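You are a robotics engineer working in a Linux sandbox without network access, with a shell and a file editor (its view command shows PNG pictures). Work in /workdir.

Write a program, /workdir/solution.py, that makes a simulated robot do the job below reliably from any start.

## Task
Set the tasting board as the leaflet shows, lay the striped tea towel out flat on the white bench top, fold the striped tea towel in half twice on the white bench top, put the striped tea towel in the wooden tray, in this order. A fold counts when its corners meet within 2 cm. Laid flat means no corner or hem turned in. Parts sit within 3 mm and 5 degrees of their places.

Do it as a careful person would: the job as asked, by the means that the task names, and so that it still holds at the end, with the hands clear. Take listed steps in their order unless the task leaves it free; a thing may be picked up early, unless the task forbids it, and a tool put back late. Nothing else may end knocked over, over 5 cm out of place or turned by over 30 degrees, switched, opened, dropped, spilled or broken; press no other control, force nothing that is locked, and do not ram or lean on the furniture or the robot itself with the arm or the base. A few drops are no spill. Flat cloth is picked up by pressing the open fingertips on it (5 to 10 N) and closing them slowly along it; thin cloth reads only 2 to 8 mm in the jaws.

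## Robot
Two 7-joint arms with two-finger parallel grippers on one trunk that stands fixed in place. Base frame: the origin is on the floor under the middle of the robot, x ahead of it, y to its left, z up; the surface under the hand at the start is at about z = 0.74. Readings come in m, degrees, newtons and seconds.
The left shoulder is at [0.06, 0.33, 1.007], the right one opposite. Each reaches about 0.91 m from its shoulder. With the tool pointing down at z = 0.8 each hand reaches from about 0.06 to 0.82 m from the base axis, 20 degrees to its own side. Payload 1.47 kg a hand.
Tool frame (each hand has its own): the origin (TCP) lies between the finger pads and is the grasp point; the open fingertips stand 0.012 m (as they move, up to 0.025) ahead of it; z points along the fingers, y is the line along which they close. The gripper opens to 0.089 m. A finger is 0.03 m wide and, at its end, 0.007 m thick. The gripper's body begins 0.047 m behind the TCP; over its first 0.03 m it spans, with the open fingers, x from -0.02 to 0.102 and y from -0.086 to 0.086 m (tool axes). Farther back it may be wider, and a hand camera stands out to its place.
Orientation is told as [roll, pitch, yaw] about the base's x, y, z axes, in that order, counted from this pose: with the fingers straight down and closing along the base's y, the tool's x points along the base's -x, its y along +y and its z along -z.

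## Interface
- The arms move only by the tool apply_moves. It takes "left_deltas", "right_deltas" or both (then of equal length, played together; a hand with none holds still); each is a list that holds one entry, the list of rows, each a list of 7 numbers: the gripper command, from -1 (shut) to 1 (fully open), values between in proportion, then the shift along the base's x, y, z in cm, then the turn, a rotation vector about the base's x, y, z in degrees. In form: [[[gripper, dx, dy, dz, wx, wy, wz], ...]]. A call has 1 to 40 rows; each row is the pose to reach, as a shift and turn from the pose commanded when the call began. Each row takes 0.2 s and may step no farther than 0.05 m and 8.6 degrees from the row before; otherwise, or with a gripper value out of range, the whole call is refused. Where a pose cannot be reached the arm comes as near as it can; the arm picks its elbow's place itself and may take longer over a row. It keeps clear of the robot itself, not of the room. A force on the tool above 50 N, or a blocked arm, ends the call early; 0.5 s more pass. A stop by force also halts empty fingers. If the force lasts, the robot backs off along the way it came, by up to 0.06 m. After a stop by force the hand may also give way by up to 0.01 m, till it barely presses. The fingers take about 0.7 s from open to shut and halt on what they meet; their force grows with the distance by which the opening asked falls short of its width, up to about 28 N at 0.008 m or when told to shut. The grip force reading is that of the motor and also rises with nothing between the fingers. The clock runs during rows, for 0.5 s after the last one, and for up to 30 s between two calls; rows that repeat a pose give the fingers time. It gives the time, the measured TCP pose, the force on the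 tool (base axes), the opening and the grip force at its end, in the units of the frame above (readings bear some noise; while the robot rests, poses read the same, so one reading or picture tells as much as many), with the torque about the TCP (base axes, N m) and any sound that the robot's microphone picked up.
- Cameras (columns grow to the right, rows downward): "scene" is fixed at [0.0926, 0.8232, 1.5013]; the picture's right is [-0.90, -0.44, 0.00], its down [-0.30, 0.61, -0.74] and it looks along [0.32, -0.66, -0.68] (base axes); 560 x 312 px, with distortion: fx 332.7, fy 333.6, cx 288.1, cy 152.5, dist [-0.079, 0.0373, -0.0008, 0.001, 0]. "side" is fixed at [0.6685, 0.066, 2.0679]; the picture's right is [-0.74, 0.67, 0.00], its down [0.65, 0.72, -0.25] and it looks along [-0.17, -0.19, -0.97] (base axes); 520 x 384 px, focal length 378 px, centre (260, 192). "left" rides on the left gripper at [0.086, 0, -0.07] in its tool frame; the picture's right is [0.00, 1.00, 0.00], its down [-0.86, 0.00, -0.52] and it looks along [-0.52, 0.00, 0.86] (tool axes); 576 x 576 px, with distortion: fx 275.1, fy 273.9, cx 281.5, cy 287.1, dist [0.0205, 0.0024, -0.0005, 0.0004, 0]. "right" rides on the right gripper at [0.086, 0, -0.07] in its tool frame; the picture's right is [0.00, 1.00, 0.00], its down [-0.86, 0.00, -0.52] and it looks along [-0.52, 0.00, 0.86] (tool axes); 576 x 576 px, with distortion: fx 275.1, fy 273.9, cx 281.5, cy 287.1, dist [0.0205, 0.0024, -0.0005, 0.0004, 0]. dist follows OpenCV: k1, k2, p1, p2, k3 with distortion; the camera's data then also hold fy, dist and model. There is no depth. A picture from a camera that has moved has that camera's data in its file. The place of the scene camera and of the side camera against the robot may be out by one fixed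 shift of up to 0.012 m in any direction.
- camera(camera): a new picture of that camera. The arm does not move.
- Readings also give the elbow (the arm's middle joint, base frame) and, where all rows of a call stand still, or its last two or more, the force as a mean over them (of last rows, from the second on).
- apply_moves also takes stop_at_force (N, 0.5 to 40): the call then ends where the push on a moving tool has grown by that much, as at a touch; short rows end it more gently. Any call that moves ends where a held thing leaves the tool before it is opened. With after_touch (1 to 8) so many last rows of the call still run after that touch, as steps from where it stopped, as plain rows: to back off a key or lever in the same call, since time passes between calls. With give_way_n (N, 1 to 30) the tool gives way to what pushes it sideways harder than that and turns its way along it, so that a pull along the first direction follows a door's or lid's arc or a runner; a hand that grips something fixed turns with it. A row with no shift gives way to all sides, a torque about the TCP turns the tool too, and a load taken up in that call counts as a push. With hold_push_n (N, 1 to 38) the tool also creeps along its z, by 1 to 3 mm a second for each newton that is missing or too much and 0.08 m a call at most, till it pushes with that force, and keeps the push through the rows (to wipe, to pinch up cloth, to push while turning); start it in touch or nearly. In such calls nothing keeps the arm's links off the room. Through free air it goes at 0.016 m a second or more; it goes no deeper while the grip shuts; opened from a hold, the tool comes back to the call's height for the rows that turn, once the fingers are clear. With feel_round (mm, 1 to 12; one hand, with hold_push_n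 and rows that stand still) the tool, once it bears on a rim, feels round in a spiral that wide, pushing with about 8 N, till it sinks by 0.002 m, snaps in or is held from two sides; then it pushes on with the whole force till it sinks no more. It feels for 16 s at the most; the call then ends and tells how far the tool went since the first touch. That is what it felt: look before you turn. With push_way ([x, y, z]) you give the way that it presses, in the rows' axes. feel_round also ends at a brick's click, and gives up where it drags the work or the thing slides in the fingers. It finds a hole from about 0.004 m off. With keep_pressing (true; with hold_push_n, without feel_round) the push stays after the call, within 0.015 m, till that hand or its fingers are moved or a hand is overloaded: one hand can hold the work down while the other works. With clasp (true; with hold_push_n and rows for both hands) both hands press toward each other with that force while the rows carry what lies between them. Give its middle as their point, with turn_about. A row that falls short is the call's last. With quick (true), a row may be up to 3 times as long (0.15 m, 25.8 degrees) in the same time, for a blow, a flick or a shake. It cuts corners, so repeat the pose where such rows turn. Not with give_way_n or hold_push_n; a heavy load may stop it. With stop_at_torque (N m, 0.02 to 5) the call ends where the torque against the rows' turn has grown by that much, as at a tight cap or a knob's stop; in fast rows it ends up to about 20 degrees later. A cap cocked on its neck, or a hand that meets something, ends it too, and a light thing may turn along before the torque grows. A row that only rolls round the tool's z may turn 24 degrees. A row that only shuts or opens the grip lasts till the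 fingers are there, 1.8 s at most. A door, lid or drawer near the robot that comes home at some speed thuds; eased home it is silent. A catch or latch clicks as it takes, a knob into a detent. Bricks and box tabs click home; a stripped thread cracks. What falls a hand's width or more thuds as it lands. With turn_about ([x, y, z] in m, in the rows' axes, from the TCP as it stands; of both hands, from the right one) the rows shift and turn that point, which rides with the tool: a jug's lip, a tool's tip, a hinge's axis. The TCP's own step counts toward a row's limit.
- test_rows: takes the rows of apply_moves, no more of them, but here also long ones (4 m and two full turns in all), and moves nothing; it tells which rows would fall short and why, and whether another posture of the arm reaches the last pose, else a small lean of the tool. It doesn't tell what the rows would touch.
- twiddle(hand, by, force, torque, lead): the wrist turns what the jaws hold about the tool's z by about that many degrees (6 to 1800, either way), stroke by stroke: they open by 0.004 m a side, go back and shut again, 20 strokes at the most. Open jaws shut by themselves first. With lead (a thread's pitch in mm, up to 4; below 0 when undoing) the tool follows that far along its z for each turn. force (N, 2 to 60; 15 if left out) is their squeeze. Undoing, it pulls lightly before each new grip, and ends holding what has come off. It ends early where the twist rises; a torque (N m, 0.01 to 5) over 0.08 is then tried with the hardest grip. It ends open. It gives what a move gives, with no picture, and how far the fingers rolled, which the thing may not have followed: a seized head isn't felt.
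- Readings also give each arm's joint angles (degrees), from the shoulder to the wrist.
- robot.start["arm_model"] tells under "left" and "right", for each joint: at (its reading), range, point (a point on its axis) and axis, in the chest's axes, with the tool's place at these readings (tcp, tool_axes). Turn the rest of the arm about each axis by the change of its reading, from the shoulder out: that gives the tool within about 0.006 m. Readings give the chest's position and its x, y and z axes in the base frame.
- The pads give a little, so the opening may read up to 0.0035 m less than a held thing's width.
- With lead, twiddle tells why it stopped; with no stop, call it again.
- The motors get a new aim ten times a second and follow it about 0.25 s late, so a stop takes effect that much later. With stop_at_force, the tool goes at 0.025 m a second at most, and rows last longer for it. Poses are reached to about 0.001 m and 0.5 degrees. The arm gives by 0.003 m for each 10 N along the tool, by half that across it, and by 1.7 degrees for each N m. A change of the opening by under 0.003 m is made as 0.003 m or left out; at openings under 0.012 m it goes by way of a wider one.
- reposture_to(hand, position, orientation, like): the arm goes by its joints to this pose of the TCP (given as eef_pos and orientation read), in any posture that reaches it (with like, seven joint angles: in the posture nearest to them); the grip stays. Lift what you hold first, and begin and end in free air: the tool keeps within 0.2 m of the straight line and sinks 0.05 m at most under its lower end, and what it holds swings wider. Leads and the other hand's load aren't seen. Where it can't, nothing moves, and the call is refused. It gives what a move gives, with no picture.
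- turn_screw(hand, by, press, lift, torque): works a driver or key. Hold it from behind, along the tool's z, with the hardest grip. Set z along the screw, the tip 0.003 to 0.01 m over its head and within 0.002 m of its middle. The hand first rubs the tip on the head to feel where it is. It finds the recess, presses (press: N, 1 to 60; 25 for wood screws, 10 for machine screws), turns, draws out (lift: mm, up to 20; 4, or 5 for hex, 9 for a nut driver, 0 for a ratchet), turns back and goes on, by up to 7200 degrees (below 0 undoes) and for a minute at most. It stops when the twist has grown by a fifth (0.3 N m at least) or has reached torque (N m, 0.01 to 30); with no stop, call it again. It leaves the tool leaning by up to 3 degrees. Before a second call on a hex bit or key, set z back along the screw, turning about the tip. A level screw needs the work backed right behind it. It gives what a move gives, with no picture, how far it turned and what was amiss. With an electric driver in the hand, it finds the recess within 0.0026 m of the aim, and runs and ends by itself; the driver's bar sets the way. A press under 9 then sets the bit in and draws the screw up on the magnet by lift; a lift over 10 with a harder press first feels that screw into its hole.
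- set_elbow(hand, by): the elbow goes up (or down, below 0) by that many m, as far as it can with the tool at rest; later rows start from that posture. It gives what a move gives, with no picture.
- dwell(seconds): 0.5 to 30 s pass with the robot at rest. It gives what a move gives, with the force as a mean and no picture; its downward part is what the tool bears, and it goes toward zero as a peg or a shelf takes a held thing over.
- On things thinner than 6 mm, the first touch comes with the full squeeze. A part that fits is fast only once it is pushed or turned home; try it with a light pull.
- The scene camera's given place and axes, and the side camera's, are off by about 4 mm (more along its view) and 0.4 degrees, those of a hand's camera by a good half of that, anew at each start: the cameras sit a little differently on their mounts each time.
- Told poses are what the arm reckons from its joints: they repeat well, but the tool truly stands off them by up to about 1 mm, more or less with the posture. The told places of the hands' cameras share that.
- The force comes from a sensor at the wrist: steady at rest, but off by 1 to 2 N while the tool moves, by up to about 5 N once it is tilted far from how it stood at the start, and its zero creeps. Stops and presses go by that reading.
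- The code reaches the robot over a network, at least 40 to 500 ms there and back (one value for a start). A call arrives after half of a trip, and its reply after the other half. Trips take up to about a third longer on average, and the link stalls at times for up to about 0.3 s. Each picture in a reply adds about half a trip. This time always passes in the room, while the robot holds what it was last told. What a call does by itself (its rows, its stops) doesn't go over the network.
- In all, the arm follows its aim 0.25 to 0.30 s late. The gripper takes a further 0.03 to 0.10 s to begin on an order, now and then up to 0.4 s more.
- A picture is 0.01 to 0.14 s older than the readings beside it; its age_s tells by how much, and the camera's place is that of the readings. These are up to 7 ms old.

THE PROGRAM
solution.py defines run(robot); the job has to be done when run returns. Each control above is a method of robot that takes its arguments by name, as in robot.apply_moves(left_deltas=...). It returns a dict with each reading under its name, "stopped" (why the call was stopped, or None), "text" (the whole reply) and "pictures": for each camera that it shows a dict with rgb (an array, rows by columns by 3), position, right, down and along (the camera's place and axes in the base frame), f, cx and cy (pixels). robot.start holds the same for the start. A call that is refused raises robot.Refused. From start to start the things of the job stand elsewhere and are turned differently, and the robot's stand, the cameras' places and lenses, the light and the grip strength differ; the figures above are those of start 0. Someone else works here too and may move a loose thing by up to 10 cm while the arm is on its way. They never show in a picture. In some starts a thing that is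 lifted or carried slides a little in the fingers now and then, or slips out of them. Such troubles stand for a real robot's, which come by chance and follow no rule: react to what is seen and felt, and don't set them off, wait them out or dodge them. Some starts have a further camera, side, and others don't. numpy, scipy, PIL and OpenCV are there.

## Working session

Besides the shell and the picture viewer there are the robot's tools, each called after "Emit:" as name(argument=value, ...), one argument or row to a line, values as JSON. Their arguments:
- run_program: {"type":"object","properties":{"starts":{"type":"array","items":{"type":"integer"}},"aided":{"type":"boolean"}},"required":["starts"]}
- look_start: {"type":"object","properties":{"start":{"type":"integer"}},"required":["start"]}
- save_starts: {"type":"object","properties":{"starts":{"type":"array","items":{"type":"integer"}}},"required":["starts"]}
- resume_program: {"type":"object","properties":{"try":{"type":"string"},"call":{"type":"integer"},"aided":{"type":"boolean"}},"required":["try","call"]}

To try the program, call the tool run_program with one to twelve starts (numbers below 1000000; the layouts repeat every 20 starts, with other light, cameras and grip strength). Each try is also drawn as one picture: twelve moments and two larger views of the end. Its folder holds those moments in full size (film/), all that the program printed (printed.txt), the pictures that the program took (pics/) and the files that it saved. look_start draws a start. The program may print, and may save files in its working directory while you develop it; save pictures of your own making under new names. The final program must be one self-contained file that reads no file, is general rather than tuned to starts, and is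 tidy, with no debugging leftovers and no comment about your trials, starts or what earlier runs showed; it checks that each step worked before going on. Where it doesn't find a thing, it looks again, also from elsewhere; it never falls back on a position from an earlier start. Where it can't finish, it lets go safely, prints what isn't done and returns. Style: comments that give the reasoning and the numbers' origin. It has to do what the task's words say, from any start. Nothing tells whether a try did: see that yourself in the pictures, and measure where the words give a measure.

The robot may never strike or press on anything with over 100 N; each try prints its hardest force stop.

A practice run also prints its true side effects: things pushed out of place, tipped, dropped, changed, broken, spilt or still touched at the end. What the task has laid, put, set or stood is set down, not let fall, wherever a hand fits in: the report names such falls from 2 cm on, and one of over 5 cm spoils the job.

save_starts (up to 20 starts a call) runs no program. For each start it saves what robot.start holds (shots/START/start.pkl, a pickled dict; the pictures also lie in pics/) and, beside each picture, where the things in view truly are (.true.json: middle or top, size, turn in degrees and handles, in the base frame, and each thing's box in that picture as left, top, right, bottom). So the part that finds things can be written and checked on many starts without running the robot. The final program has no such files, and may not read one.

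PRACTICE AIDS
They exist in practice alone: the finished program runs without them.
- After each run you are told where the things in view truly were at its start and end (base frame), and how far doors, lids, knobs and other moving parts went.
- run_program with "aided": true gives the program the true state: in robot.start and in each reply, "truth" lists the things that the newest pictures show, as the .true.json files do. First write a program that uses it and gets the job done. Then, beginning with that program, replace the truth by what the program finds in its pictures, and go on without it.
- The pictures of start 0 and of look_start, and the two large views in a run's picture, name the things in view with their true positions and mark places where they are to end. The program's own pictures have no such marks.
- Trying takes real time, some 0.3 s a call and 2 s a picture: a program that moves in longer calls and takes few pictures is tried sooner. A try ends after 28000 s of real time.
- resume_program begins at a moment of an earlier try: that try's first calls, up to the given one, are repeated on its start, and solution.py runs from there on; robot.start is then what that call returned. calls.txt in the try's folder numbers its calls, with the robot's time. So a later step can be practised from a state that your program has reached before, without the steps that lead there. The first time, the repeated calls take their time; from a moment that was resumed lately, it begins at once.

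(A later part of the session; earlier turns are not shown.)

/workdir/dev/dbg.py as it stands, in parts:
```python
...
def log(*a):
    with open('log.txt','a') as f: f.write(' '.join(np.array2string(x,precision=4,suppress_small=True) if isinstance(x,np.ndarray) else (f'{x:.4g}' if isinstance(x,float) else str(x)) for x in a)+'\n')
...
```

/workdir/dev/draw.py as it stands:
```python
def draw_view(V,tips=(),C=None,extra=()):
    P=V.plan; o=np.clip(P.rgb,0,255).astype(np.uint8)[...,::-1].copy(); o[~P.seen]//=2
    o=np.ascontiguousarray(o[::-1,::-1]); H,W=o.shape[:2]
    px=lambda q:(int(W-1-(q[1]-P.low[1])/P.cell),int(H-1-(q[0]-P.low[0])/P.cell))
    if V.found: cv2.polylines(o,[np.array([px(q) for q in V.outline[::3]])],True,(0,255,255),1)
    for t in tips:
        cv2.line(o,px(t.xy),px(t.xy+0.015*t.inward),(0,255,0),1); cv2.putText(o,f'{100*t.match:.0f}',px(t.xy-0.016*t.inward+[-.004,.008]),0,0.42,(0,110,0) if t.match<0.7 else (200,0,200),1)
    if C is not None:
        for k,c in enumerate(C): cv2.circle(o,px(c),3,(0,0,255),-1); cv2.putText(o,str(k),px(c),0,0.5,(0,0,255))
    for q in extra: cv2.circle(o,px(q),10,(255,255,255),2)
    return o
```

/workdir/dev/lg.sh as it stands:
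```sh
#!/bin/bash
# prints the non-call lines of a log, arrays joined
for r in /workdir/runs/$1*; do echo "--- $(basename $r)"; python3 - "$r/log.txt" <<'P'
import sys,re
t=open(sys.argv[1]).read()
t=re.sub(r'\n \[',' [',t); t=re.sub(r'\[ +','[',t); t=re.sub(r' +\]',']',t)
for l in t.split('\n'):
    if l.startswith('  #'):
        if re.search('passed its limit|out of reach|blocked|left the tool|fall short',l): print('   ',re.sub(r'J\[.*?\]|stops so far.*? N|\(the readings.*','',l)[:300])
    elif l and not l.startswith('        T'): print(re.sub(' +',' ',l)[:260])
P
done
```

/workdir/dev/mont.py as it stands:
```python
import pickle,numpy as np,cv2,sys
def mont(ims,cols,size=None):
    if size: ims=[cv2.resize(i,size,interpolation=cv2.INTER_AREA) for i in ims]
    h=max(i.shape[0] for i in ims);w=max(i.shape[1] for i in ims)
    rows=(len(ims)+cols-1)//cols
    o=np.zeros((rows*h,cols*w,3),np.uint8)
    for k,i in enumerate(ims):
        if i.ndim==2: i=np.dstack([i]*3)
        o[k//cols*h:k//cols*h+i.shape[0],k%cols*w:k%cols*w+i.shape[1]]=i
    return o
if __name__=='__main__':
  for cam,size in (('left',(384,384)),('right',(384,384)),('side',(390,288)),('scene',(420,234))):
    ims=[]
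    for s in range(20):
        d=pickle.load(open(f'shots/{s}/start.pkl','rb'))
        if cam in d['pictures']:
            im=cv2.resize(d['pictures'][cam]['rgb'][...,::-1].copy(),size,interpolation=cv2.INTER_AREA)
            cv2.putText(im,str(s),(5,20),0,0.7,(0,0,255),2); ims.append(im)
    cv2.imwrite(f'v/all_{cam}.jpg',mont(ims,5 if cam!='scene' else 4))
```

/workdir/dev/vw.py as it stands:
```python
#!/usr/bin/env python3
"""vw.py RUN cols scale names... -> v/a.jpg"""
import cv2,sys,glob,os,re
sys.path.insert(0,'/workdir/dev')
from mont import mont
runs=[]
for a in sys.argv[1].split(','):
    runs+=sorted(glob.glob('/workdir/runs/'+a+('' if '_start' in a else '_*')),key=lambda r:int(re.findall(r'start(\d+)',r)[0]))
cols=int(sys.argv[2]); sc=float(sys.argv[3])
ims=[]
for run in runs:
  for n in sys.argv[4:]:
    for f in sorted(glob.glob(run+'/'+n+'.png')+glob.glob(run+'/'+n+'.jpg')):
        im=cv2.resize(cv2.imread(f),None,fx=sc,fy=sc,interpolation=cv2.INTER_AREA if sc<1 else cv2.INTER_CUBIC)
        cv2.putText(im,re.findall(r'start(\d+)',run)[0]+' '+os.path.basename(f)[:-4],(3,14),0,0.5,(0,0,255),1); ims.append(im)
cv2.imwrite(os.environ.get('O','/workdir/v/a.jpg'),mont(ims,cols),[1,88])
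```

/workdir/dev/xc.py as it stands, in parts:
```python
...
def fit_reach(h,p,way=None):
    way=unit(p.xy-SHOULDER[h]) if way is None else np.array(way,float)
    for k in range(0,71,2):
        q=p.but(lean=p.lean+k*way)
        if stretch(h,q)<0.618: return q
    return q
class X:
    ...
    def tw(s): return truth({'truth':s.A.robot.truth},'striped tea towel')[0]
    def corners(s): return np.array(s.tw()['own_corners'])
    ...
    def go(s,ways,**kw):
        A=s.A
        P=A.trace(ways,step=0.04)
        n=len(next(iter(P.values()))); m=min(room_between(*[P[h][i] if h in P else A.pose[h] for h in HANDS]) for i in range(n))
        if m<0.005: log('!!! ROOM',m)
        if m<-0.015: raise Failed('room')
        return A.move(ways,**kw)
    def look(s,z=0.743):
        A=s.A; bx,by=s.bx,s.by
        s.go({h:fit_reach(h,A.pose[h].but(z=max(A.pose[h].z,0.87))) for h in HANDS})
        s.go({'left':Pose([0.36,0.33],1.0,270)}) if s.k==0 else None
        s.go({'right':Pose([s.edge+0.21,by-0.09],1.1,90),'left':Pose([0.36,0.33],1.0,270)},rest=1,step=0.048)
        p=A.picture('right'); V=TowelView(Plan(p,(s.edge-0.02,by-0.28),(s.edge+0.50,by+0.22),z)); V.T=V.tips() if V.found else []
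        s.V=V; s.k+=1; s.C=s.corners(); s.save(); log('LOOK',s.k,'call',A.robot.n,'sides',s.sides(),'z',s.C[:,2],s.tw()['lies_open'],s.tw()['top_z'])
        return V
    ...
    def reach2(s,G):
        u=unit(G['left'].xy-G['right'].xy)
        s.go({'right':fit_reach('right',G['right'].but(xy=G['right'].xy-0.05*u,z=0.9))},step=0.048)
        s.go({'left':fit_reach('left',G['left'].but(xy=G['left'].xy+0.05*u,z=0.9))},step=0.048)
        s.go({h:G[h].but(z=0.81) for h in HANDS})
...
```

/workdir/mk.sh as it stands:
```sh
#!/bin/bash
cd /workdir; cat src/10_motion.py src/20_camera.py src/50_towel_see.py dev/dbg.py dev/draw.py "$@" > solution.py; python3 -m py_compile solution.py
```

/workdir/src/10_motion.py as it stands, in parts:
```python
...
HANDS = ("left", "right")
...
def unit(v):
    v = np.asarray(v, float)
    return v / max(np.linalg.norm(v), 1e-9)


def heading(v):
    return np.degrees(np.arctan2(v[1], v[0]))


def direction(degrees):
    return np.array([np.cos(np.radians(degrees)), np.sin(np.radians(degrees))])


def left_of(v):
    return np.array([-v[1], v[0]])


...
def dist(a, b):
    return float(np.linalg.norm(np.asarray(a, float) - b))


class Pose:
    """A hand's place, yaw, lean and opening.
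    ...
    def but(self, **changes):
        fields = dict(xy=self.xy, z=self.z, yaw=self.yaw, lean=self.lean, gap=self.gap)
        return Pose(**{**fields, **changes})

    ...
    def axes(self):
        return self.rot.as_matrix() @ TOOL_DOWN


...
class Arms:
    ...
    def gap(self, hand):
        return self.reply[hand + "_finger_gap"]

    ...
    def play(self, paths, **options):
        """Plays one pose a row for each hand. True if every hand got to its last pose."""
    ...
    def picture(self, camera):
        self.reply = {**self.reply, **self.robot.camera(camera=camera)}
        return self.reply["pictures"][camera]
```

```bash
cd /workdir && cat dev/xc.py dev/x5.py
```

```text
LOGT=True
BENCH=0.74
def fit_reach(h,p,way=None):
    way=unit(p.xy-SHOULDER[h]) if way is None else np.array(way,float)
    for k in range(0,71,2):
        q=p.but(lean=p.lean+k*way)
        if stretch(h,q)<0.618: return q
    return q
class X:
    def __init__(s,robot):
        s.A=Arms(Spy(robot)); s.k=0
        s.bx,s.by=truth(robot.start,'white bench top')[0]['top'][:2] if truth(robot.start,'white bench top') else BXY
        s.edge=s.bx-0.34; s.cy=s.by-0.045
        s.rng=np.random.default_rng(int(1e4*s.A.pose['left'].xy.sum()+1e4))
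    def tw(s): return truth({'truth':s.A.robot.truth},'striped tea towel')[0]
    def corners(s): return np.array(s.tw()['own_corners'])
    def sides(s):
        C=s.corners()[:,:2]; return np.array([dist(C[i],C[(i+1)%4]) for i in range(4)]+[dist(C[0],C[2]),dist(C[1],C[3])])
    def go(s,ways,**kw):
        A=s.A
        P=A.trace(ways,step=0.04)
        n=len(next(iter(P.values()))); m=min(room_between(*[P[h][i] if h in P else A.pose[h] for h in HANDS]) for i in range(n))
        if m<0.005: log('!!! ROOM',m)
        if m<-0.015: raise Failed('room')
        return A.move(ways,**kw)
    def look(s,z=0.743):
        A=s.A; bx,by=s.bx,s.by
        s.go({h:fit_reach(h,A.pose[h].but(z=max(A.pose[h].z,0.87))) for h in HANDS})
        s.go({'left':Pose([0.36,0.33],1.0,270)}) if s.k==0 else None
        s.go({'right':Pose([s.edge+0.21,by-0.09],1.1,90),'left':Pose([0.36,0.33],1.0,270)},rest=1,step=0.048)
        p=A.picture('right'); V=TowelView(Plan(p,(s.edge-0.02,by-0.28),(s.edge+0.50,by+0.22),z)); V.T=V.tips() if V.found else []
        s.V=V; s.k+=1; s.C=s.corners(); s.save(); log('LOOK',s.k,'call',A.robot.n,'sides',s.sides(),'z',s.C[:,2],s.tw()['lies_open'],s.tw()['top_z'])
        return V
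    def save(s,extra=(),txt=''):
        o=draw_view(s.V,s.V.T,s.C,extra); cv2.putText(o,txt,(3,510),0,0.55,(0,0,0)); cv2.imwrite(f'o{s.k}.png',o)
    def pinch(s,G,push=7):
        A=s.A
        s.go({h:p.but(z=0.777+0.0002*np.linalg.norm(p.lean)) for h,p in G.items()},step=0.02)
        P={h:A.pose[h] for h in G}
        A.play({h:[p]*4+[p.but(gap=p.gap*t,xy=p.xy+[0.0002*(k%2),0]) for k,t in enumerate((0.8,0.6,0.4,0,0,0),1)] for h,p in P.items()},hold_push_n=push)
        s.go({h:fit_reach(h,A.pose[h].but(z=A.pose[h].z+0.04)) for h in G},step=0.02,rest=2)
        ok={h:A.gap(h)>0.001 for h in G}; log('PINCH',{h:A.gap(h) for h in G})
        return all(ok.values())
    def abort(s,hs):
        A=s.A
        s.go({h:A.pose[h].but(z=0.775) for h in hs},step=0.02); A.play({h:[A.pose[h].but(gap=0.05)] for h in hs})
    def drag1(s,e):
        A=s.A; by=s.by
        p=Pose(e,0.86,90 if s.k>1 else 20,gap=0.07)
        p=p.but(yaw=max(p.yaw,mid_yaw('right',e)-160))
        s.go({'right':[p,p.but(z=0.80)]}); s.go({'right':p.but(z=0.77)},stop_at_force=10); A.play({'right':[A.pose['right'].but(gap=0)]*2})
        p=p.but(gap=0,yaw=90)
        s.go({'right':[p.but(z=0.9),fit_reach('right',p.but(xy=[s.edge+0.04,s.cy],z=1.2))]},rest=2)
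        s.go({'right':[p.but(xy=[s.edge+0.05,s.cy],z=1.13),fit_reach('right',p.but(xy=[s.edge+0.38,s.cy],z=0.83)),fit_reach('right',p.but(xy=[s.edge+0.40,s.cy],z=0.79))]},step=0.035)
        A.play({'right':[A.pose['right'].but(gap=0.06)]})
    def plan(s,V,depth,side,gap):
        best=None
        for a in V.T:
            for b in V.T:
                d=dist(a.xy,b.xy); u=unit(a.xy-b.xy)
                if not 0.10<d<0.32 or u[1]<0.3: continue
                if max(t.xy[1] for t in (a,b))>s.by+0.15 or min(t.xy[1] for t in (a,b))<s.by-0.21: continue
                sc=sum(np.clip((t.match-0.4)/0.4,0,1)-4*(t.xy[0]-V.centre[0]) for t in (a,b))+3*min(d,0.3)
                if best and sc<best[0]: continue
                def spot(t,o):
                    n=left_of(u)*np.sign(left_of(u)@t.inward)
                    if t.inward@o>0.35 and t.inward@n>0.35: return t.xy+side*o+depth*n
                    return t.xy+0.02*t.inward
                pa,pb=spot(a,-u),spot(b,u)
                for ln in (0,8,16,24):
                    G={'left':Pose(pa,0.765,wind('left',pa,heading(u)+180),-u*ln,gap),'right':Pose(pb,0.765,wind('right',pb,heading(u)),u*ln,gap)}
                    if max(abs(G[h].yaw-mid_yaw(h,G[h].xy)) for h in HANDS)>172: break
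                    if max(stretch(h,G[h]) for h in HANDS)>0.62: break
                    if room_between(G['left'],G['right'])>0.02: best=(sc,G,ln,min(a.match,b.match)); break
        return best
    def reach2(s,G):
        u=unit(G['left'].xy-G['right'].xy)
        s.go({'right':fit_reach('right',G['right'].but(xy=G['right'].xy-0.05*u,z=0.9))},step=0.048)
        s.go({'left':fit_reach('left',G['left'].but(xy=G['left'].xy+0.05*u,z=0.9))},step=0.048)
        s.go({h:G[h].but(z=0.81) for h in HANDS})
    def two(s,G,ln,var):
        A=s.A; d=dist(G['left'].xy,G['right'].xy); e=s.edge
        s.reach2(G)
        if not s.pinch(G): s.abort(HANDS); return False
        def P(x,z,d,gap=0,lean=0):
            l=np.clip(ln*(0.2-d)/max(0.2-d0,0.01),0,ln)
            return {'left':fit_reach('left',Pose([x,s.cy+d/2],z,270,(lean,-l),gap=gap),None if x<e+0.2 or z<0.9 else (1,0)),'right':fit_reach('right',Pose([x,s.cy-d/2],z,90,(lean,l),gap=gap),None if x<e+0.2 or z<0.9 else (1,0))}
        d0=d; Z=1.19
        H=P(e+0.09,Z,d)
        s.go(H,step=0.035,rest=2)
        log('gaps',A.gap('left'),A.gap('right'))
        if min(A.gap(h) for h in HANDS)>0.001: s.go(P(e+0.09,Z,0.30),stop_at_force=2.5)
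        d=dist(A.pose['left'].xy,A.pose['right'].xy)-0.003; log('span',d,'hang',s.corners()[:,2]); s.span=d
        if d>0.25 and var['twd']:
            var['did']='toward'
            s.go(P(e+0.43,1.17,d),step=0.025,rest=5); log('hang',s.corners())
            W=[P(e+0.37,1.12,d),P(e+0.07,0.80,d),P(e+0.03,0.769,d)]
            s.go({h:[w[h] for w in W] for h in HANDS},step=0.03)
            log('before release',s.corners()); p=dict(A.pose)
            A.play({h:[p[h].but(gap=0.045)] for h in HANDS})
            return True
        if var['edge'] and e>0.24:
            var['did']='edge'; W=[P(e-0.03,1.18,d),P(e-0.03,1.10,d),P(e+0.12,1.02,d),P(e+0.35,0.80,d),P(e+0.385,0.772,d)]
        else:
            var['did']='bench'; W=[P(e-0.02,1.175,d),P(e+0.08,1.12,d),P(e+0.35,0.80,d),P(e+0.385,0.772,d)]
        s.go(W[0],rest=4,step=0.025); log('hang',s.corners()); W=W[1:]
        s.go({h:[w[h] for w in W] for h in HANDS},step=0.03)
        log('before release',s.corners())
        r=var['rel']; p=dict(A.pose); var['did']+=' '+r
        if r=='brush':
            A.play({h:[p[h].but(gap=0.03)]+[fit_reach(h,p[h].but(z=0.771,gap=0.03,xy=p[h].xy+[k*0.01,0])) for k in (1,2,3,4)] for h in HANDS})
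        else:
            A.play({h:[p[h].but(gap=0.05)] for h in HANDS})
        return True
BXY=(0.696,-0.11)
def frame(x):
    C=x.corners(); o=np.argsort(C[:,0]); n=sorted(o[:2],key=lambda i:-C[i,1]); f=sorted(o[2:],key=lambda i:-C[i,1])
    return n,f
def spread(x):
    C=x.corners(); return max(dist(a,b) for a in C for b in C)
def run(robot):
    x=X(robot); A=x.A; x.k=1; e=x.edge; cy=x.cy
    x.look(); n,f=frame(x); C=x.corners()
    M=[(C[i,:2]+C[j,:2])/2 for i,j in zip(n,f)]
    u=unit(M[0]-M[1]); d=dist(*M)-0.032
    def L(c,th,z,d,yl,gap=0,ln=0,tl=0):
        u=direction(th)
        return {'left':fit_reach('left',Pose(c+u*d/2,z,th+yl,-u*ln+tl*left_of(u),gap)),'right':fit_reach('right',Pose(c-u*d/2,z,th,u*ln,gap))}
    c=(M[0]+M[1])/2; th=heading(u)
    G=L(c,th,0.765,d,0,0.05); x.reach2(G); x.pinch(G)
    x.go(L(c,th,0.98,d,0),step=0.025,rest=1); log('hang',x.corners())
    c=np.array([e+0.19,cy]); y=direction(60)
    x.go(L(c+0.12*y,150,0.98,d,0,tl=15),step=0.025,turn=6,rest=4); log('hang',x.corners(),room_between(A.pose['left'],A.pose['right']))
    W=[L(c+t*y,150,z,d,0,tl=15) for t,z in ((0.04,0.94),(-0.07,0.80),(-0.10,0.773))]
    x.go({h:[w[h] for w in W] for h in HANDS},step=0.02); log('laid',x.corners())
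    A.play({h:[A.pose[h].but(gap=0.04)]*2 for h in HANDS})
    x.go({h:A.pose[h].but(z=0.9) for h in HANDS}); x.go({'left':Pose([0.36,0.33],1.0,270)})
    x.look(); log('end',x.corners())
    R=cv2.minAreaRect(x.V.outline.astype(np.float32)); log(R)
    C=x.corners(); m=C[:,:2].mean(0); u=left_of(unit(C[np.argmax(C[:,0]),:2]-C[np.argmin(C[:,0]),:2])); 
    o=np.argsort(C[:,0]); u=left_of(unit(C[o[2:],:2].mean(0)-C[o[:2],:2].mean(0)))
    w=0.195; d=w-0.032; c=m-u*w/2; th=heading(u); log('th',th)
    G=L(c,th,0.765,d,180,0.05,6); x.reach2(G); x.pinch(G); A.picture('left'); A.picture('right')
    x.go(L(c,th,0.93,d,180,0,6),step=0.025,rest=1); log('hang2',x.corners()); A.picture('left')
    c=np.array([e+0.2,cy]); a=np.array([1.,0])
    x.go(L(c-0.1*a,90,0.93,d,180,0,6),step=0.025,rest=3)
    W=[L(c+t*a,90,z,d,180,0,6) for t,z in ((-0.02,0.89),(0.06,0.80),(0.09,0.776))]
    x.go({h:[w[h] for w in W] for h in HANDS},step=0.02); log('laid2',x.corners())
    A.play({h:[A.pose[h].but(gap=0.04)]*2 for h in HANDS})
    x.look(); log('end2',x.corners(),spread(x))
    pts=x.V.outline; far=pts[np.abs(pts[:,1]-x.V.centre[1])<0.01,0].max()
    G={'right':Pose([far-0.008,x.V.centre[1]],0.765,90,gap=0.05)}
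    x.go({'right':G['right'].but(z=0.82)}); A.picture('right'); x.pinch(G); A.picture('right')
    p=A.pose['right']; x.go({'right':p.but(z=0.96)},step=0.02,rest=2); log('hang3',x.corners()); A.picture('right'); A.picture('scene')
    t=np.array([x.bx-0.16,x.by-0.36])
    x.go({'right':p.but(xy=t-0.085*a,z=0.96)},step=0.025,rest=3)
    x.go({'right':[p.but(xy=t+k*a,z=z) for k,z in ((-0.075,0.93),(-0.02,0.895),(0.045,0.805),(0.07,0.781))]},step=0.02); log('laid3',x.corners())
    A.play({'right':[A.pose['right'].but(gap=0.035)]*2}); x.go({'right':A.pose['right'].but(z=0.88)}); x.go({'right':Pose(t,0.98,90)}); A.picture('right'); log('end3',x.corners(),spread(x),x.tw())
```

```bash
cd /workdir && dev/lg.sh 014; ls runs/014_start9 runs/014_start9/pics; cat runs/014_start9/printed.txt | head -30
```

```text
--- 014_start9
LOOK 2 call 3 sides [0.284 0.3886 0.2921 0.3952 0.4935 0.479] z [0.751 0.741 0.747 0.743] 0.98 0.751
PINCH {'left': 0.0028, 'right': 0.0028}
hang [[0.528 -0.292 0.771] [0.542 -0.01 0.77] [0.558 0.005 0.771] [0.559 -0.286 0.769]]
hang [[0.73 -0.135 0.772] [0.484 0.01 0.772] [0.477 0.03 0.772] [0.734 -0.108 0.771]] 0.07144
laid [[0.696 -0.197 0.741] [0.444 -0.055 0.749] [0.432 -0.039 0.751] [0.691 -0.177 0.747]]
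LOOK 3 call 18 sides [0.2838 0.0202 0.2876 0.0206 0.3018 0.2701] z [0.741 0.748 0.75 0.746] 0.5 0.76
end [[0.698 -0.187 0.741] [0.45 -0.049 0.748] [0.439 -0.032 0.75] [0.693 -0.167 0.746]]
((0.5192264914512634, -0.1887127012014389), (0.19537866115570068, 0.30309584736824036), 61.725135803222656)
th 61.46
PINCH {'left': 0.0116, 'right': 0.004}
hang2 [[0.575 -0.179 0.741] [0.513 -0.176 0.745] [0.541 -0.093 0.776] [0.578 -0.104 0.789]]
laid2 [[0.541 -0.171 0.741] [0.491 -0.169 0.764] [0.511 -0.06 0.742] [0.557 -0.042 0.741]]
LOOK 4 call 34 sides [0.0531 0.1106 0.049 0.1291 0.1147 0.1433] z [0.741 0.756 0.746 0.741] 0.28 0.774
end2 [[0.54 -0.171 0.741] [0.487 -0.168 0.756] [0.511 -0.06 0.746] [0.557 -0.043 0.741]] 0.144
PINCH {'right': 0.0024}
hang3 [[0.593 -0.161 0.741] [0.561 -0.18 0.741] [0.681 -0.103 0.803] [0.691 -0.093 0.81]]
laid3 [[0.52 -0.38 0.748] [0.421 -0.401 0.754] [0.488 -0.426 0.757] [0.513 -0.412 0.748]]
end3 [[0.52 -0.38 0.747] [0.421 -0.401 0.754] [0.486 -0.42 0.761] [0.525 -0.41 0.746]] 0.1047 {'name': 'striped tea towel', 'centre': [0.523, -0.475, 0.76], 'corners': [[0.611, -0.515, 0.775], [0.642, -0.426, 0.746], [0.412, -0.411, 0.746], [0.444, -0.549, 0.7
runs/014_start9:
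c003_right.pkl
c018_right.pkl
c025_left.pkl
c026_right.pkl
c028_left.pkl
c034_right.pkl
c036_right.pkl
c040_right.pkl
c042_right.pkl
c043_scene.pkl
c049_right.pkl
calls.txt
film
film.png
log.txt
o2.png
o3.png
o4.png
pics
printed.txt
solution.py

runs/014_start9/pics:
153_right.json
153_right.png
156_right.json
156_right.png
173_right.json
173_right.png
181_left.json
181_left.png
182_right.json
182_right.png
184_left.json
184_left.png
190_right.json
190_right.png
193_right.json
193_right.png
197_right.json
197_right.png
199_right.json
199_right.png
200_scene.json
200_scene.png
206_right.json
206_right.png
```

View /workdir/v/a.jpg

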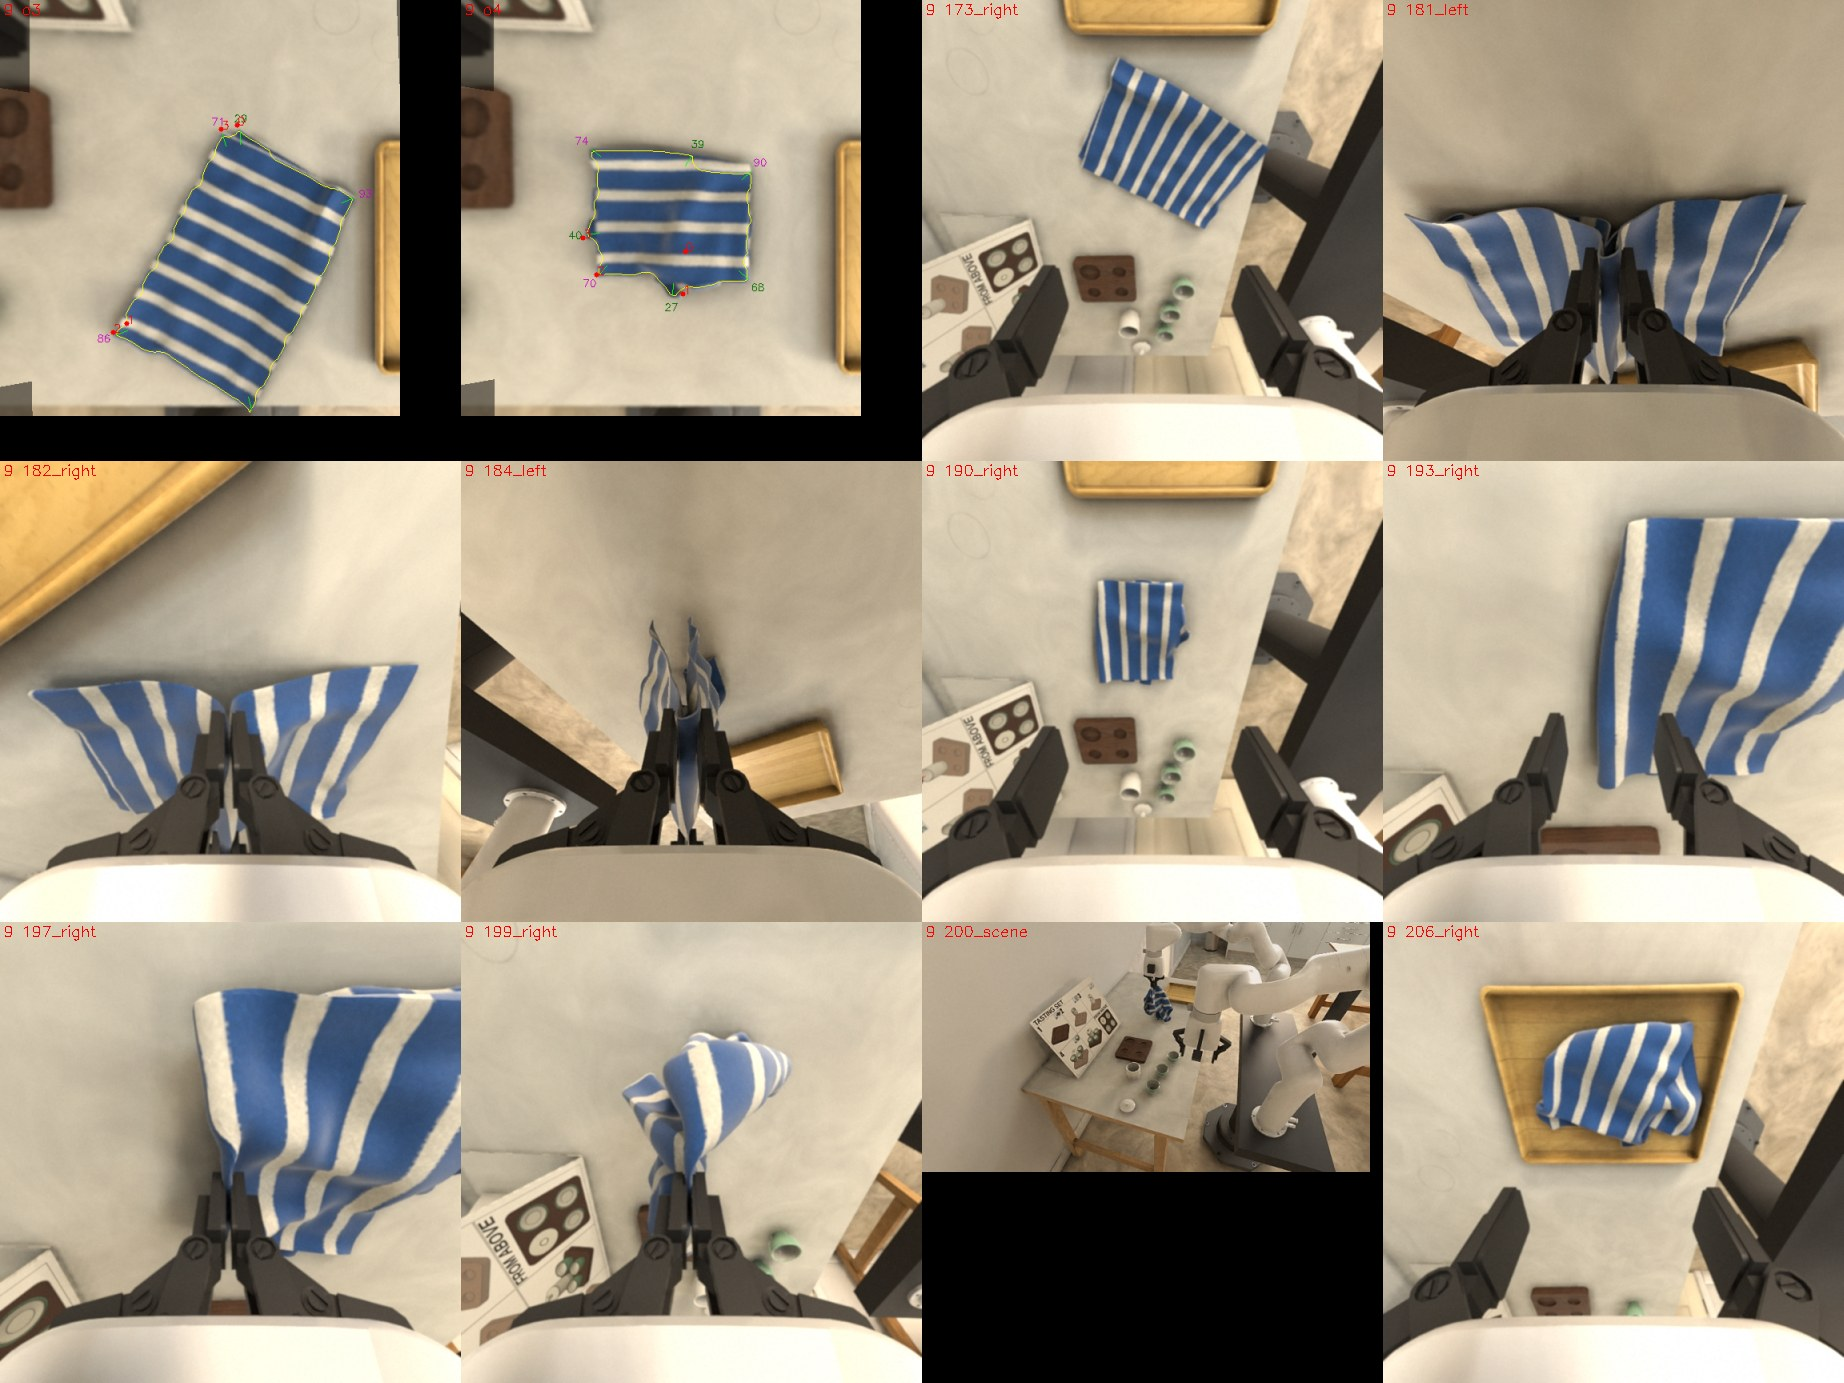

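```bash
cd /workdir && python3 - <<'P'
import cv2,numpy as np
r='runs/014_start9/pics/'
a=cv2.imread(r+'181_left.png')[200:520,0:576]; b=cv2.imread(r+'184_left.png')[170:490,130:450]
cv2.imwrite('v/a.jpg',np.hstack([cv2.resize(a,None,fx=2,fy=2,interpolation=cv2.INTER_CUBIC),cv2.resize(b,None,fx=2,fy=2,interpolation=cv2.INTER_CUBIC)]))
P
grep -n "#1[9]\|#2[0-9] " runs/014_start9/log.txt | cut -c1-330; sed -n 170,186p runs/014_start9/calls.txt | cut -c1-150
```

```text
56:  #19 358.0s/69 apply  r n7 [0.4589, -0.3107, 0.8959] [0.0, -6.2, 61.8] F[0.0, 0.5, 0.1] g0.05/0.0 J[116, 21, -117, 139, 31, 52, 95] 
58:  #20 360.9s/70 apply  l n11 [0.5852, -0.0779, 0.895] [0.2, -5.8, -118.4] F[0.1, -0.2, 0.0] g0.0496/0.1 J[19, 45, 26, 67, -13, 69, 105] 
60:  #21 362.4s/71 apply  l n4 [0.563, -0.1224, 0.8101] [0.0, -6.3, -118.4] F[0.1, 0.6, -0.2] g0.0496/0.2 J[24, 52, 24, 69, -15, 60, 109] r n4 [0.4832, -0.2666, 0.806] [0.0, -6.1, 61.7] F[-0.3, 0.2, 0.2] g0.05/0.0 J[72, 16, -64, 138, 34, 35, 99] 
62:  #22 363.6s/73 apply  l n3 [0.5619, -0.1225, 0.7787] [0.1, -6.3, -118.4] F[-0.1, -0.1, 0.5] g0.0496/0.1 J[23, 55, 25, 70, -17, 57, 110] r n3 [0.4826, -0.2664, 0.7737] [0.0, -6.1, 61.8] F[-0.1, 0.3, 0.1] g0.05/0.1 J[64, 21, -55, 138, 44, 32, 92] 
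64:  #23 372.3s/99 apply {'hold_push_n': 7} l n10 [0.5631, -0.1256, 0.7685] [0.2, -6.2, -118.5] F[-0.2, -0.4, 6.9] g0.0116/24.6 J[24, 57, 25, 69, -17, 56, 110] r n10 [0.4846, -0.2652, 0.7672] [0.1, -6.4, 61.7] F[0.0, 1.0, 6.6] g0.004/8.9 J[62, 22, -52, 137, 46, 32, 90] 
66:  #24 374.1s/107 apply  l n6 [0.5612, -0.1248, 0.802] [-0.1, -6.2, -118.5] F[-0.04, 0.24, -0.2] g0.0116/24.7 J[24, 53, 25, 68, -16, 60, 109] r n6 [0.4835, -0.2655, 0.8035] [0.2, -6.2, 61.7] F[-0.1, 0.41, 0.12] g0.004/8.5 J[70, 16, -62, 138, 35, 35, 98] 
69:  #25 camera left
70:  #26 camera right
71:  #27 376.7s/119 apply  l n8 [0.5621, -0.1224, 0.9304] [0.2, -6.0, -118.6] F[-0.6, -1.5, 0.0] g0.0116/25.0 J[25, 46, 26, 59, -13, 75, 108] r n8 [0.4834, -0.2663, 0.9267] [-0.1, -6.0, 61.4] F[0.5, 1.6, 0.2] g0.004/8.8 J[74, -18, -64, 132, -15, 52, 137] 
77:  #28 camera left
78:  #29 379.4s/131 apply  l n9 [0.4559, -0.0731, 0.9301] [0.2, -6.2, -90.4] F[0.08, -1.11, -0.38] g0.0112/24.5 J[19, 18, 27, 103, -5, 55, 137] r n9 [0.4549, -0.2363, 0.9261] [0.1, -6.0, 89.7] F[-0.2, 1.73, 0.13] g0.004/9.1 J[78, -24, -64, 134, -19, 56, 117] 
```

View /workdir/v/a.jpg

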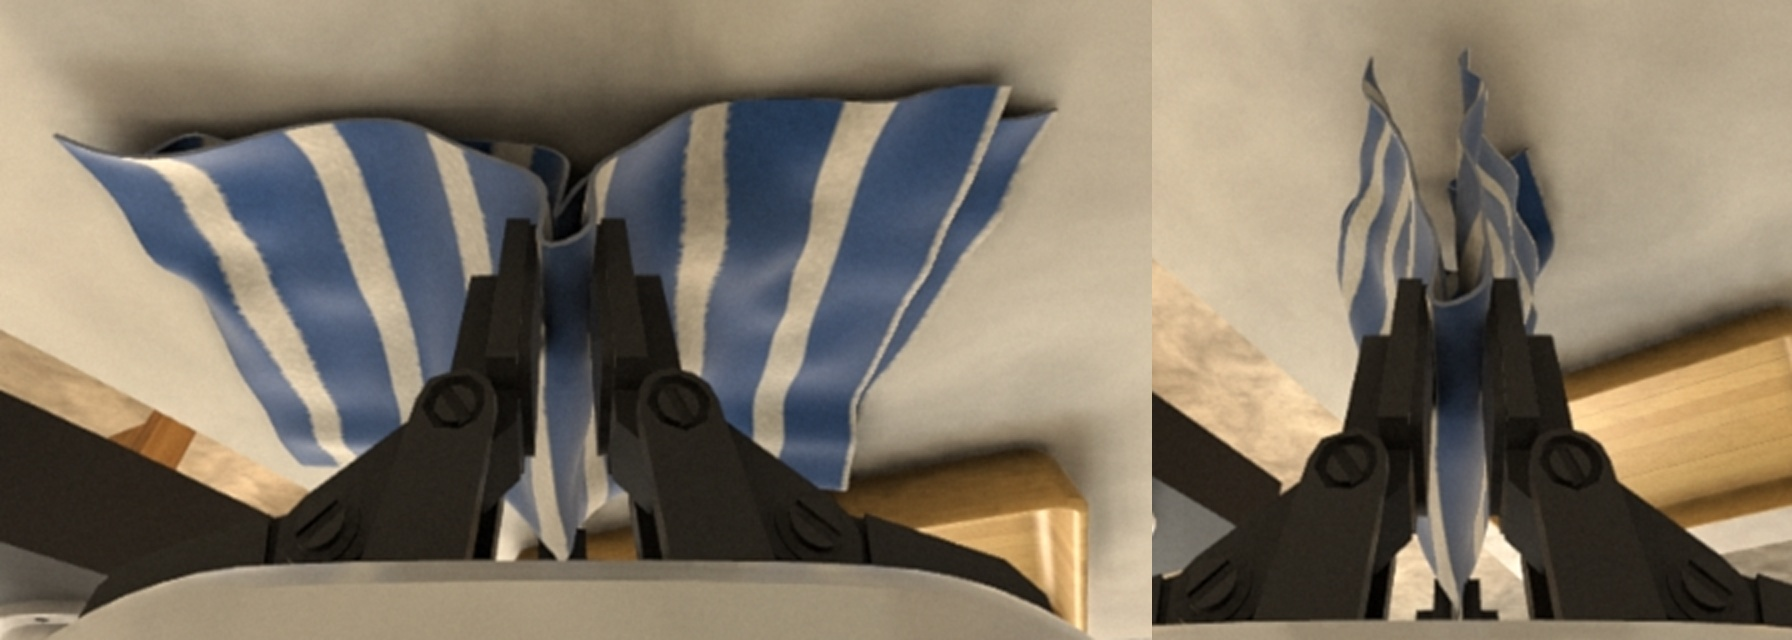

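```bash
cd /workdir && cat > dev/x6.py <<'P'
BXY=(0.696,-0.11)
def spread(x):
    C=x.corners(); return max(dist(a,b) for a in C for b in C)
def L(c,th,z,d,yl,gap=0,ln=0,tl=0):
    u=direction(th)
    return {'left':fit_reach('left',Pose(c+u*d/2,z,th+yl,-u*ln+tl*left_of(u),gap)),'right':fit_reach('right',Pose(c-u*d/2,z,th,u*ln,gap))}
def pinch(x,G,jam,push=7):
    A=x.A
    x.go({h:p.but(z=0.779+0.0002*np.linalg.norm(p.lean)) for h,p in G.items()},step=0.02)
    P={h:A.pose[h] for h in G}
    A.play({h:[p]*4+[p.but(gap=p.gap*t,xy=p.xy+[0.0002*(k%2),0]) for k,t in enumerate((0.85,0.7,0.55,0.4,0.25,0,0,0),1)] for h,p in P.items()},hold_push_n=push)
    log('PINCH',{h:A.gap(h) for h in G})
    for h in G:
        for k in range(2):
            if A.gap(h)>jam:
                p=A.pose[h]; y=p.axes[:2,1]*(1 if k else -1)
                A.play({h:[p.but(gap=0.022),p.but(gap=0.022,lean=p.lean+6*y,z=p.z+0.001),p.but(gap=0.022,lean=p.lean+12*y,z=p.z+0.002),p.but(gap=0.0,lean=p.lean+12*y,z=p.z+0.002),p.but(gap=0.0,lean=p.lean+6*y,z=p.z+0.002),p.but(gap=0,z=p.z+0.002)]})
                log('UNJAM',h,A.gap(h))
    x.go({h:fit_reach(h,A.pose[h].but(z=A.pose[h].z+0.04)) for h in G},step=0.02,rest=2)
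    log('LIFTED',{h:A.gap(h) for h in G})
def run(robot):
    x=X(robot); A=x.A; x.k=3; e=x.edge; cy=x.cy
    x.look()
    C=x.corners(); m=C[:,:2].mean(0)
    o=np.argsort(C[:,0]); u=left_of(unit(C[o[2:],:2].mean(0)-C[o[:2],:2].mean(0)))
    w=0.195; d=w-0.036; c=m-u*w/2; th=heading(u); log('th',th)
    G=L(c,th,0.765,d,180,0.066,7); x.reach2(G); pinch(x,G,0.007); A.picture('left'); A.picture('right')
    x.go(L(c,th,0.93,d,180,0,7),step=0.025,rest=1); log('hang2',x.corners()); A.picture('left')
    c=np.array([e+0.18,cy-0.02]); a=np.array([1.,0])
    x.go(L(c-0.1*a,90,0.93,d,180,0,7),step=0.025,rest=3)
    W=[L(c+t*a,90,z,d,180,0,7) for t,z in ((-0.03,0.885),(0.045,0.80),(0.075,0.777))]
    x.go({h:[w[h] for w in W] for h in HANDS},step=0.02); log('laid2',x.corners())
    A.play({h:[A.pose[h].but(gap=0.04)]*2 for h in HANDS})
    x.look(); log('end2',x.corners(),spread(x))
    pts=x.V.outline; right=pts[np.abs(pts[:,0]-x.V.centre[0])<0.01,1].min()
    G={'right':Pose([x.V.centre[0],right+0.018],0.765,180,gap=0.05)}
    x.go({'right':G['right'].but(z=0.84)}); A.picture('right'); pinch(x,G,0.012); A.picture('right')
    p=A.pose['right']
    t=np.array([x.bx-0.16,x.by-0.36]); b=np.array([0,1.])
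    x.go({'right':[p.but(xy=[t[0],p.xy[1]-0.03],z=0.84),p.but(xy=t+0.1*b,z=0.84)]},step=0.02); log('hang3',x.corners()); A.picture('right'); A.picture('scene')
    x.go({'right':[p.but(xy=t+k*b,z=z) for k,z in ((0.0,0.83),(-0.085,0.785))]},step=0.02); log('laid3',x.corners())
    A.play({'right':[A.pose['right'].but(gap=0.04)]*2}); x.go({'right':A.pose['right'].but(z=0.88)}); x.go({'right':Pose(t,0.98,180)}); A.picture('right'); log('end3',x.corners(),spread(x),x.tw()['lies_open'],x.tw()['top_z'])
P
./mk.sh dev/xc.py dev/x6.py; sed -n 168,175p runs/014_start9/calls.txt | cut -c1-100
```

```text
(no output)
```

Emit:
resume_program(
  try="014_start9",
  call=173,
  aided=true,
)

```text
refused: call: 1 to 167 in that try
```

```bash
cd /workdir && sed -n 130,140p runs/014_start9/calls.txt | cut -c1-100
```

```text
130 344.5 s apply_moves
131 345.9 s apply_moves
132 347.6 s apply_moves
133 351.9 s apply_moves
134 352.8 s apply_moves
135 355.4 s apply_moves
136 355.6 s camera
137 358.0 s apply_moves
138 360.9 s apply_moves
139 362.4 s apply_moves
140 363.6 s apply_moves
```

Emit:
resume_program(
  try="014_start9",
  call=135,
  aided=true,
)

```text
start 9: the program ran to its end; ended at 414 s after 34 calls; force stops 0; side effects: none; picture: runs/015_start9/film.png
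truly, at the start (base frame, m): tasting board middle [0.669, 0.124, 0.749], turned -179.0 degrees; brewing cup middle [0.614, 0.273, 0.768], turned 154.0 degrees; china lid middle [0.581, 0.426, 0.754], turned 150.0 degrees; tasting bowl middle [0.5, 0.229, 0.759], turned -66.0 degrees; tasting bowl middle [0.512, 0.322, 0.759], turned 120.0 degrees; tasting bowl middle [0.473, 0.136, 0.759], turned -37.0 degrees; striped tea towel middle [0.608, -0.115, 0.758], its own corners [[0.53, -0.09, 0.741], [0.586, -0.147, 0.741], [0.713, -0.08, 0.741], [0.606, -0.015, 0.741]], 22% lying open; white bench top top [0.696, -0.11, 0.74], turned -90.0 degrees; towel tray top [0.536, -0.47, 0.745], turned -90.0 degrees; wooden tray middle [0.536, -0.47, 0.752], turned -90.0 degrees
truly, at the end (base frame, m): tasting board middle [0.669, 0.124, 0.749], turned -179.0 degrees; brewing cup middle [0.614, 0.273, 0.768], turned 154.0 degrees; china lid middle [0.581, 0.426, 0.754], turned 150.0 degrees; tasting bowl middle [0.5, 0.229, 0.759], turned -66.0 degrees; tasting bowl middle [0.512, 0.322, 0.759], turned 120.0 degrees; tasting bowl middle [0.473, 0.136, 0.759], turned -37.0 degrees; striped tea towel middle [0.537, -0.495, 0.752], its own corners [[0.454, -0.422, 0.748], [0.449, -0.423, 0.757], [0.424, -0.442, 0.746], [0.491, -0.392, 0.748]], 27% lying open; white bench top top [0.696, -0.11, 0.74], turned -90.0 degrees; towel tray top [0.535, -0.483, 0.745], turned -90.0 degrees; wooden tray middle [0.535, -0.483, 0.752], turned -90.0 degrees
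```

```bash
cd /workdir; dev/lg.sh 015; python3 dev/vw.py 015 4 0.75 'pics/*'
```

```text
--- 015_start9
LOOK 4 call 3 sides [0.2838 0.0202 0.2876 0.0206 0.3018 0.2701] z [0.741 0.748 0.75 0.746] 0.5 0.76
th 61.46
PINCH {'left': 0.0112, 'right': 0.004}
UNJAM left 0.0044
LIFTED {'left': 0.0044, 'right': 0.0036}
hang2 [[0.567 -0.123 0.768] [0.56 -0.115 0.778] [0.554 -0.109 0.773] [0.583 -0.111 0.792]]
laid2 [[0.487 -0.09 0.741] [0.484 -0.085 0.749] [0.478 -0.081 0.76] [0.522 -0.073 0.741]]
LOOK 5 call 20 sides [0.005 0.0072 0.0449 0.0389 0.012 0.0402] z [0.741 0.749 0.761 0.741] 0.25 0.774
end2 [[0.487 -0.09 0.741] [0.484 -0.086 0.749] [0.478 -0.082 0.761] [0.522 -0.073 0.741]] 0.04916
PINCH {'right': 0.0036}
LIFTED {'right': 0.0036}
hang3 [[0.458 -0.254 0.741] [0.455 -0.253 0.75] [0.433 -0.268 0.742] [0.495 -0.228 0.741]]
laid3 [[0.454 -0.411 0.747] [0.45 -0.412 0.756] [0.424 -0.432 0.746] [0.492 -0.38 0.747]]
end3 [[0.454 -0.422 0.748] [0.449 -0.423 0.757] [0.424 -0.442 0.746] [0.491 -0.392 0.748]] 0.08362 0.27 0.779
```

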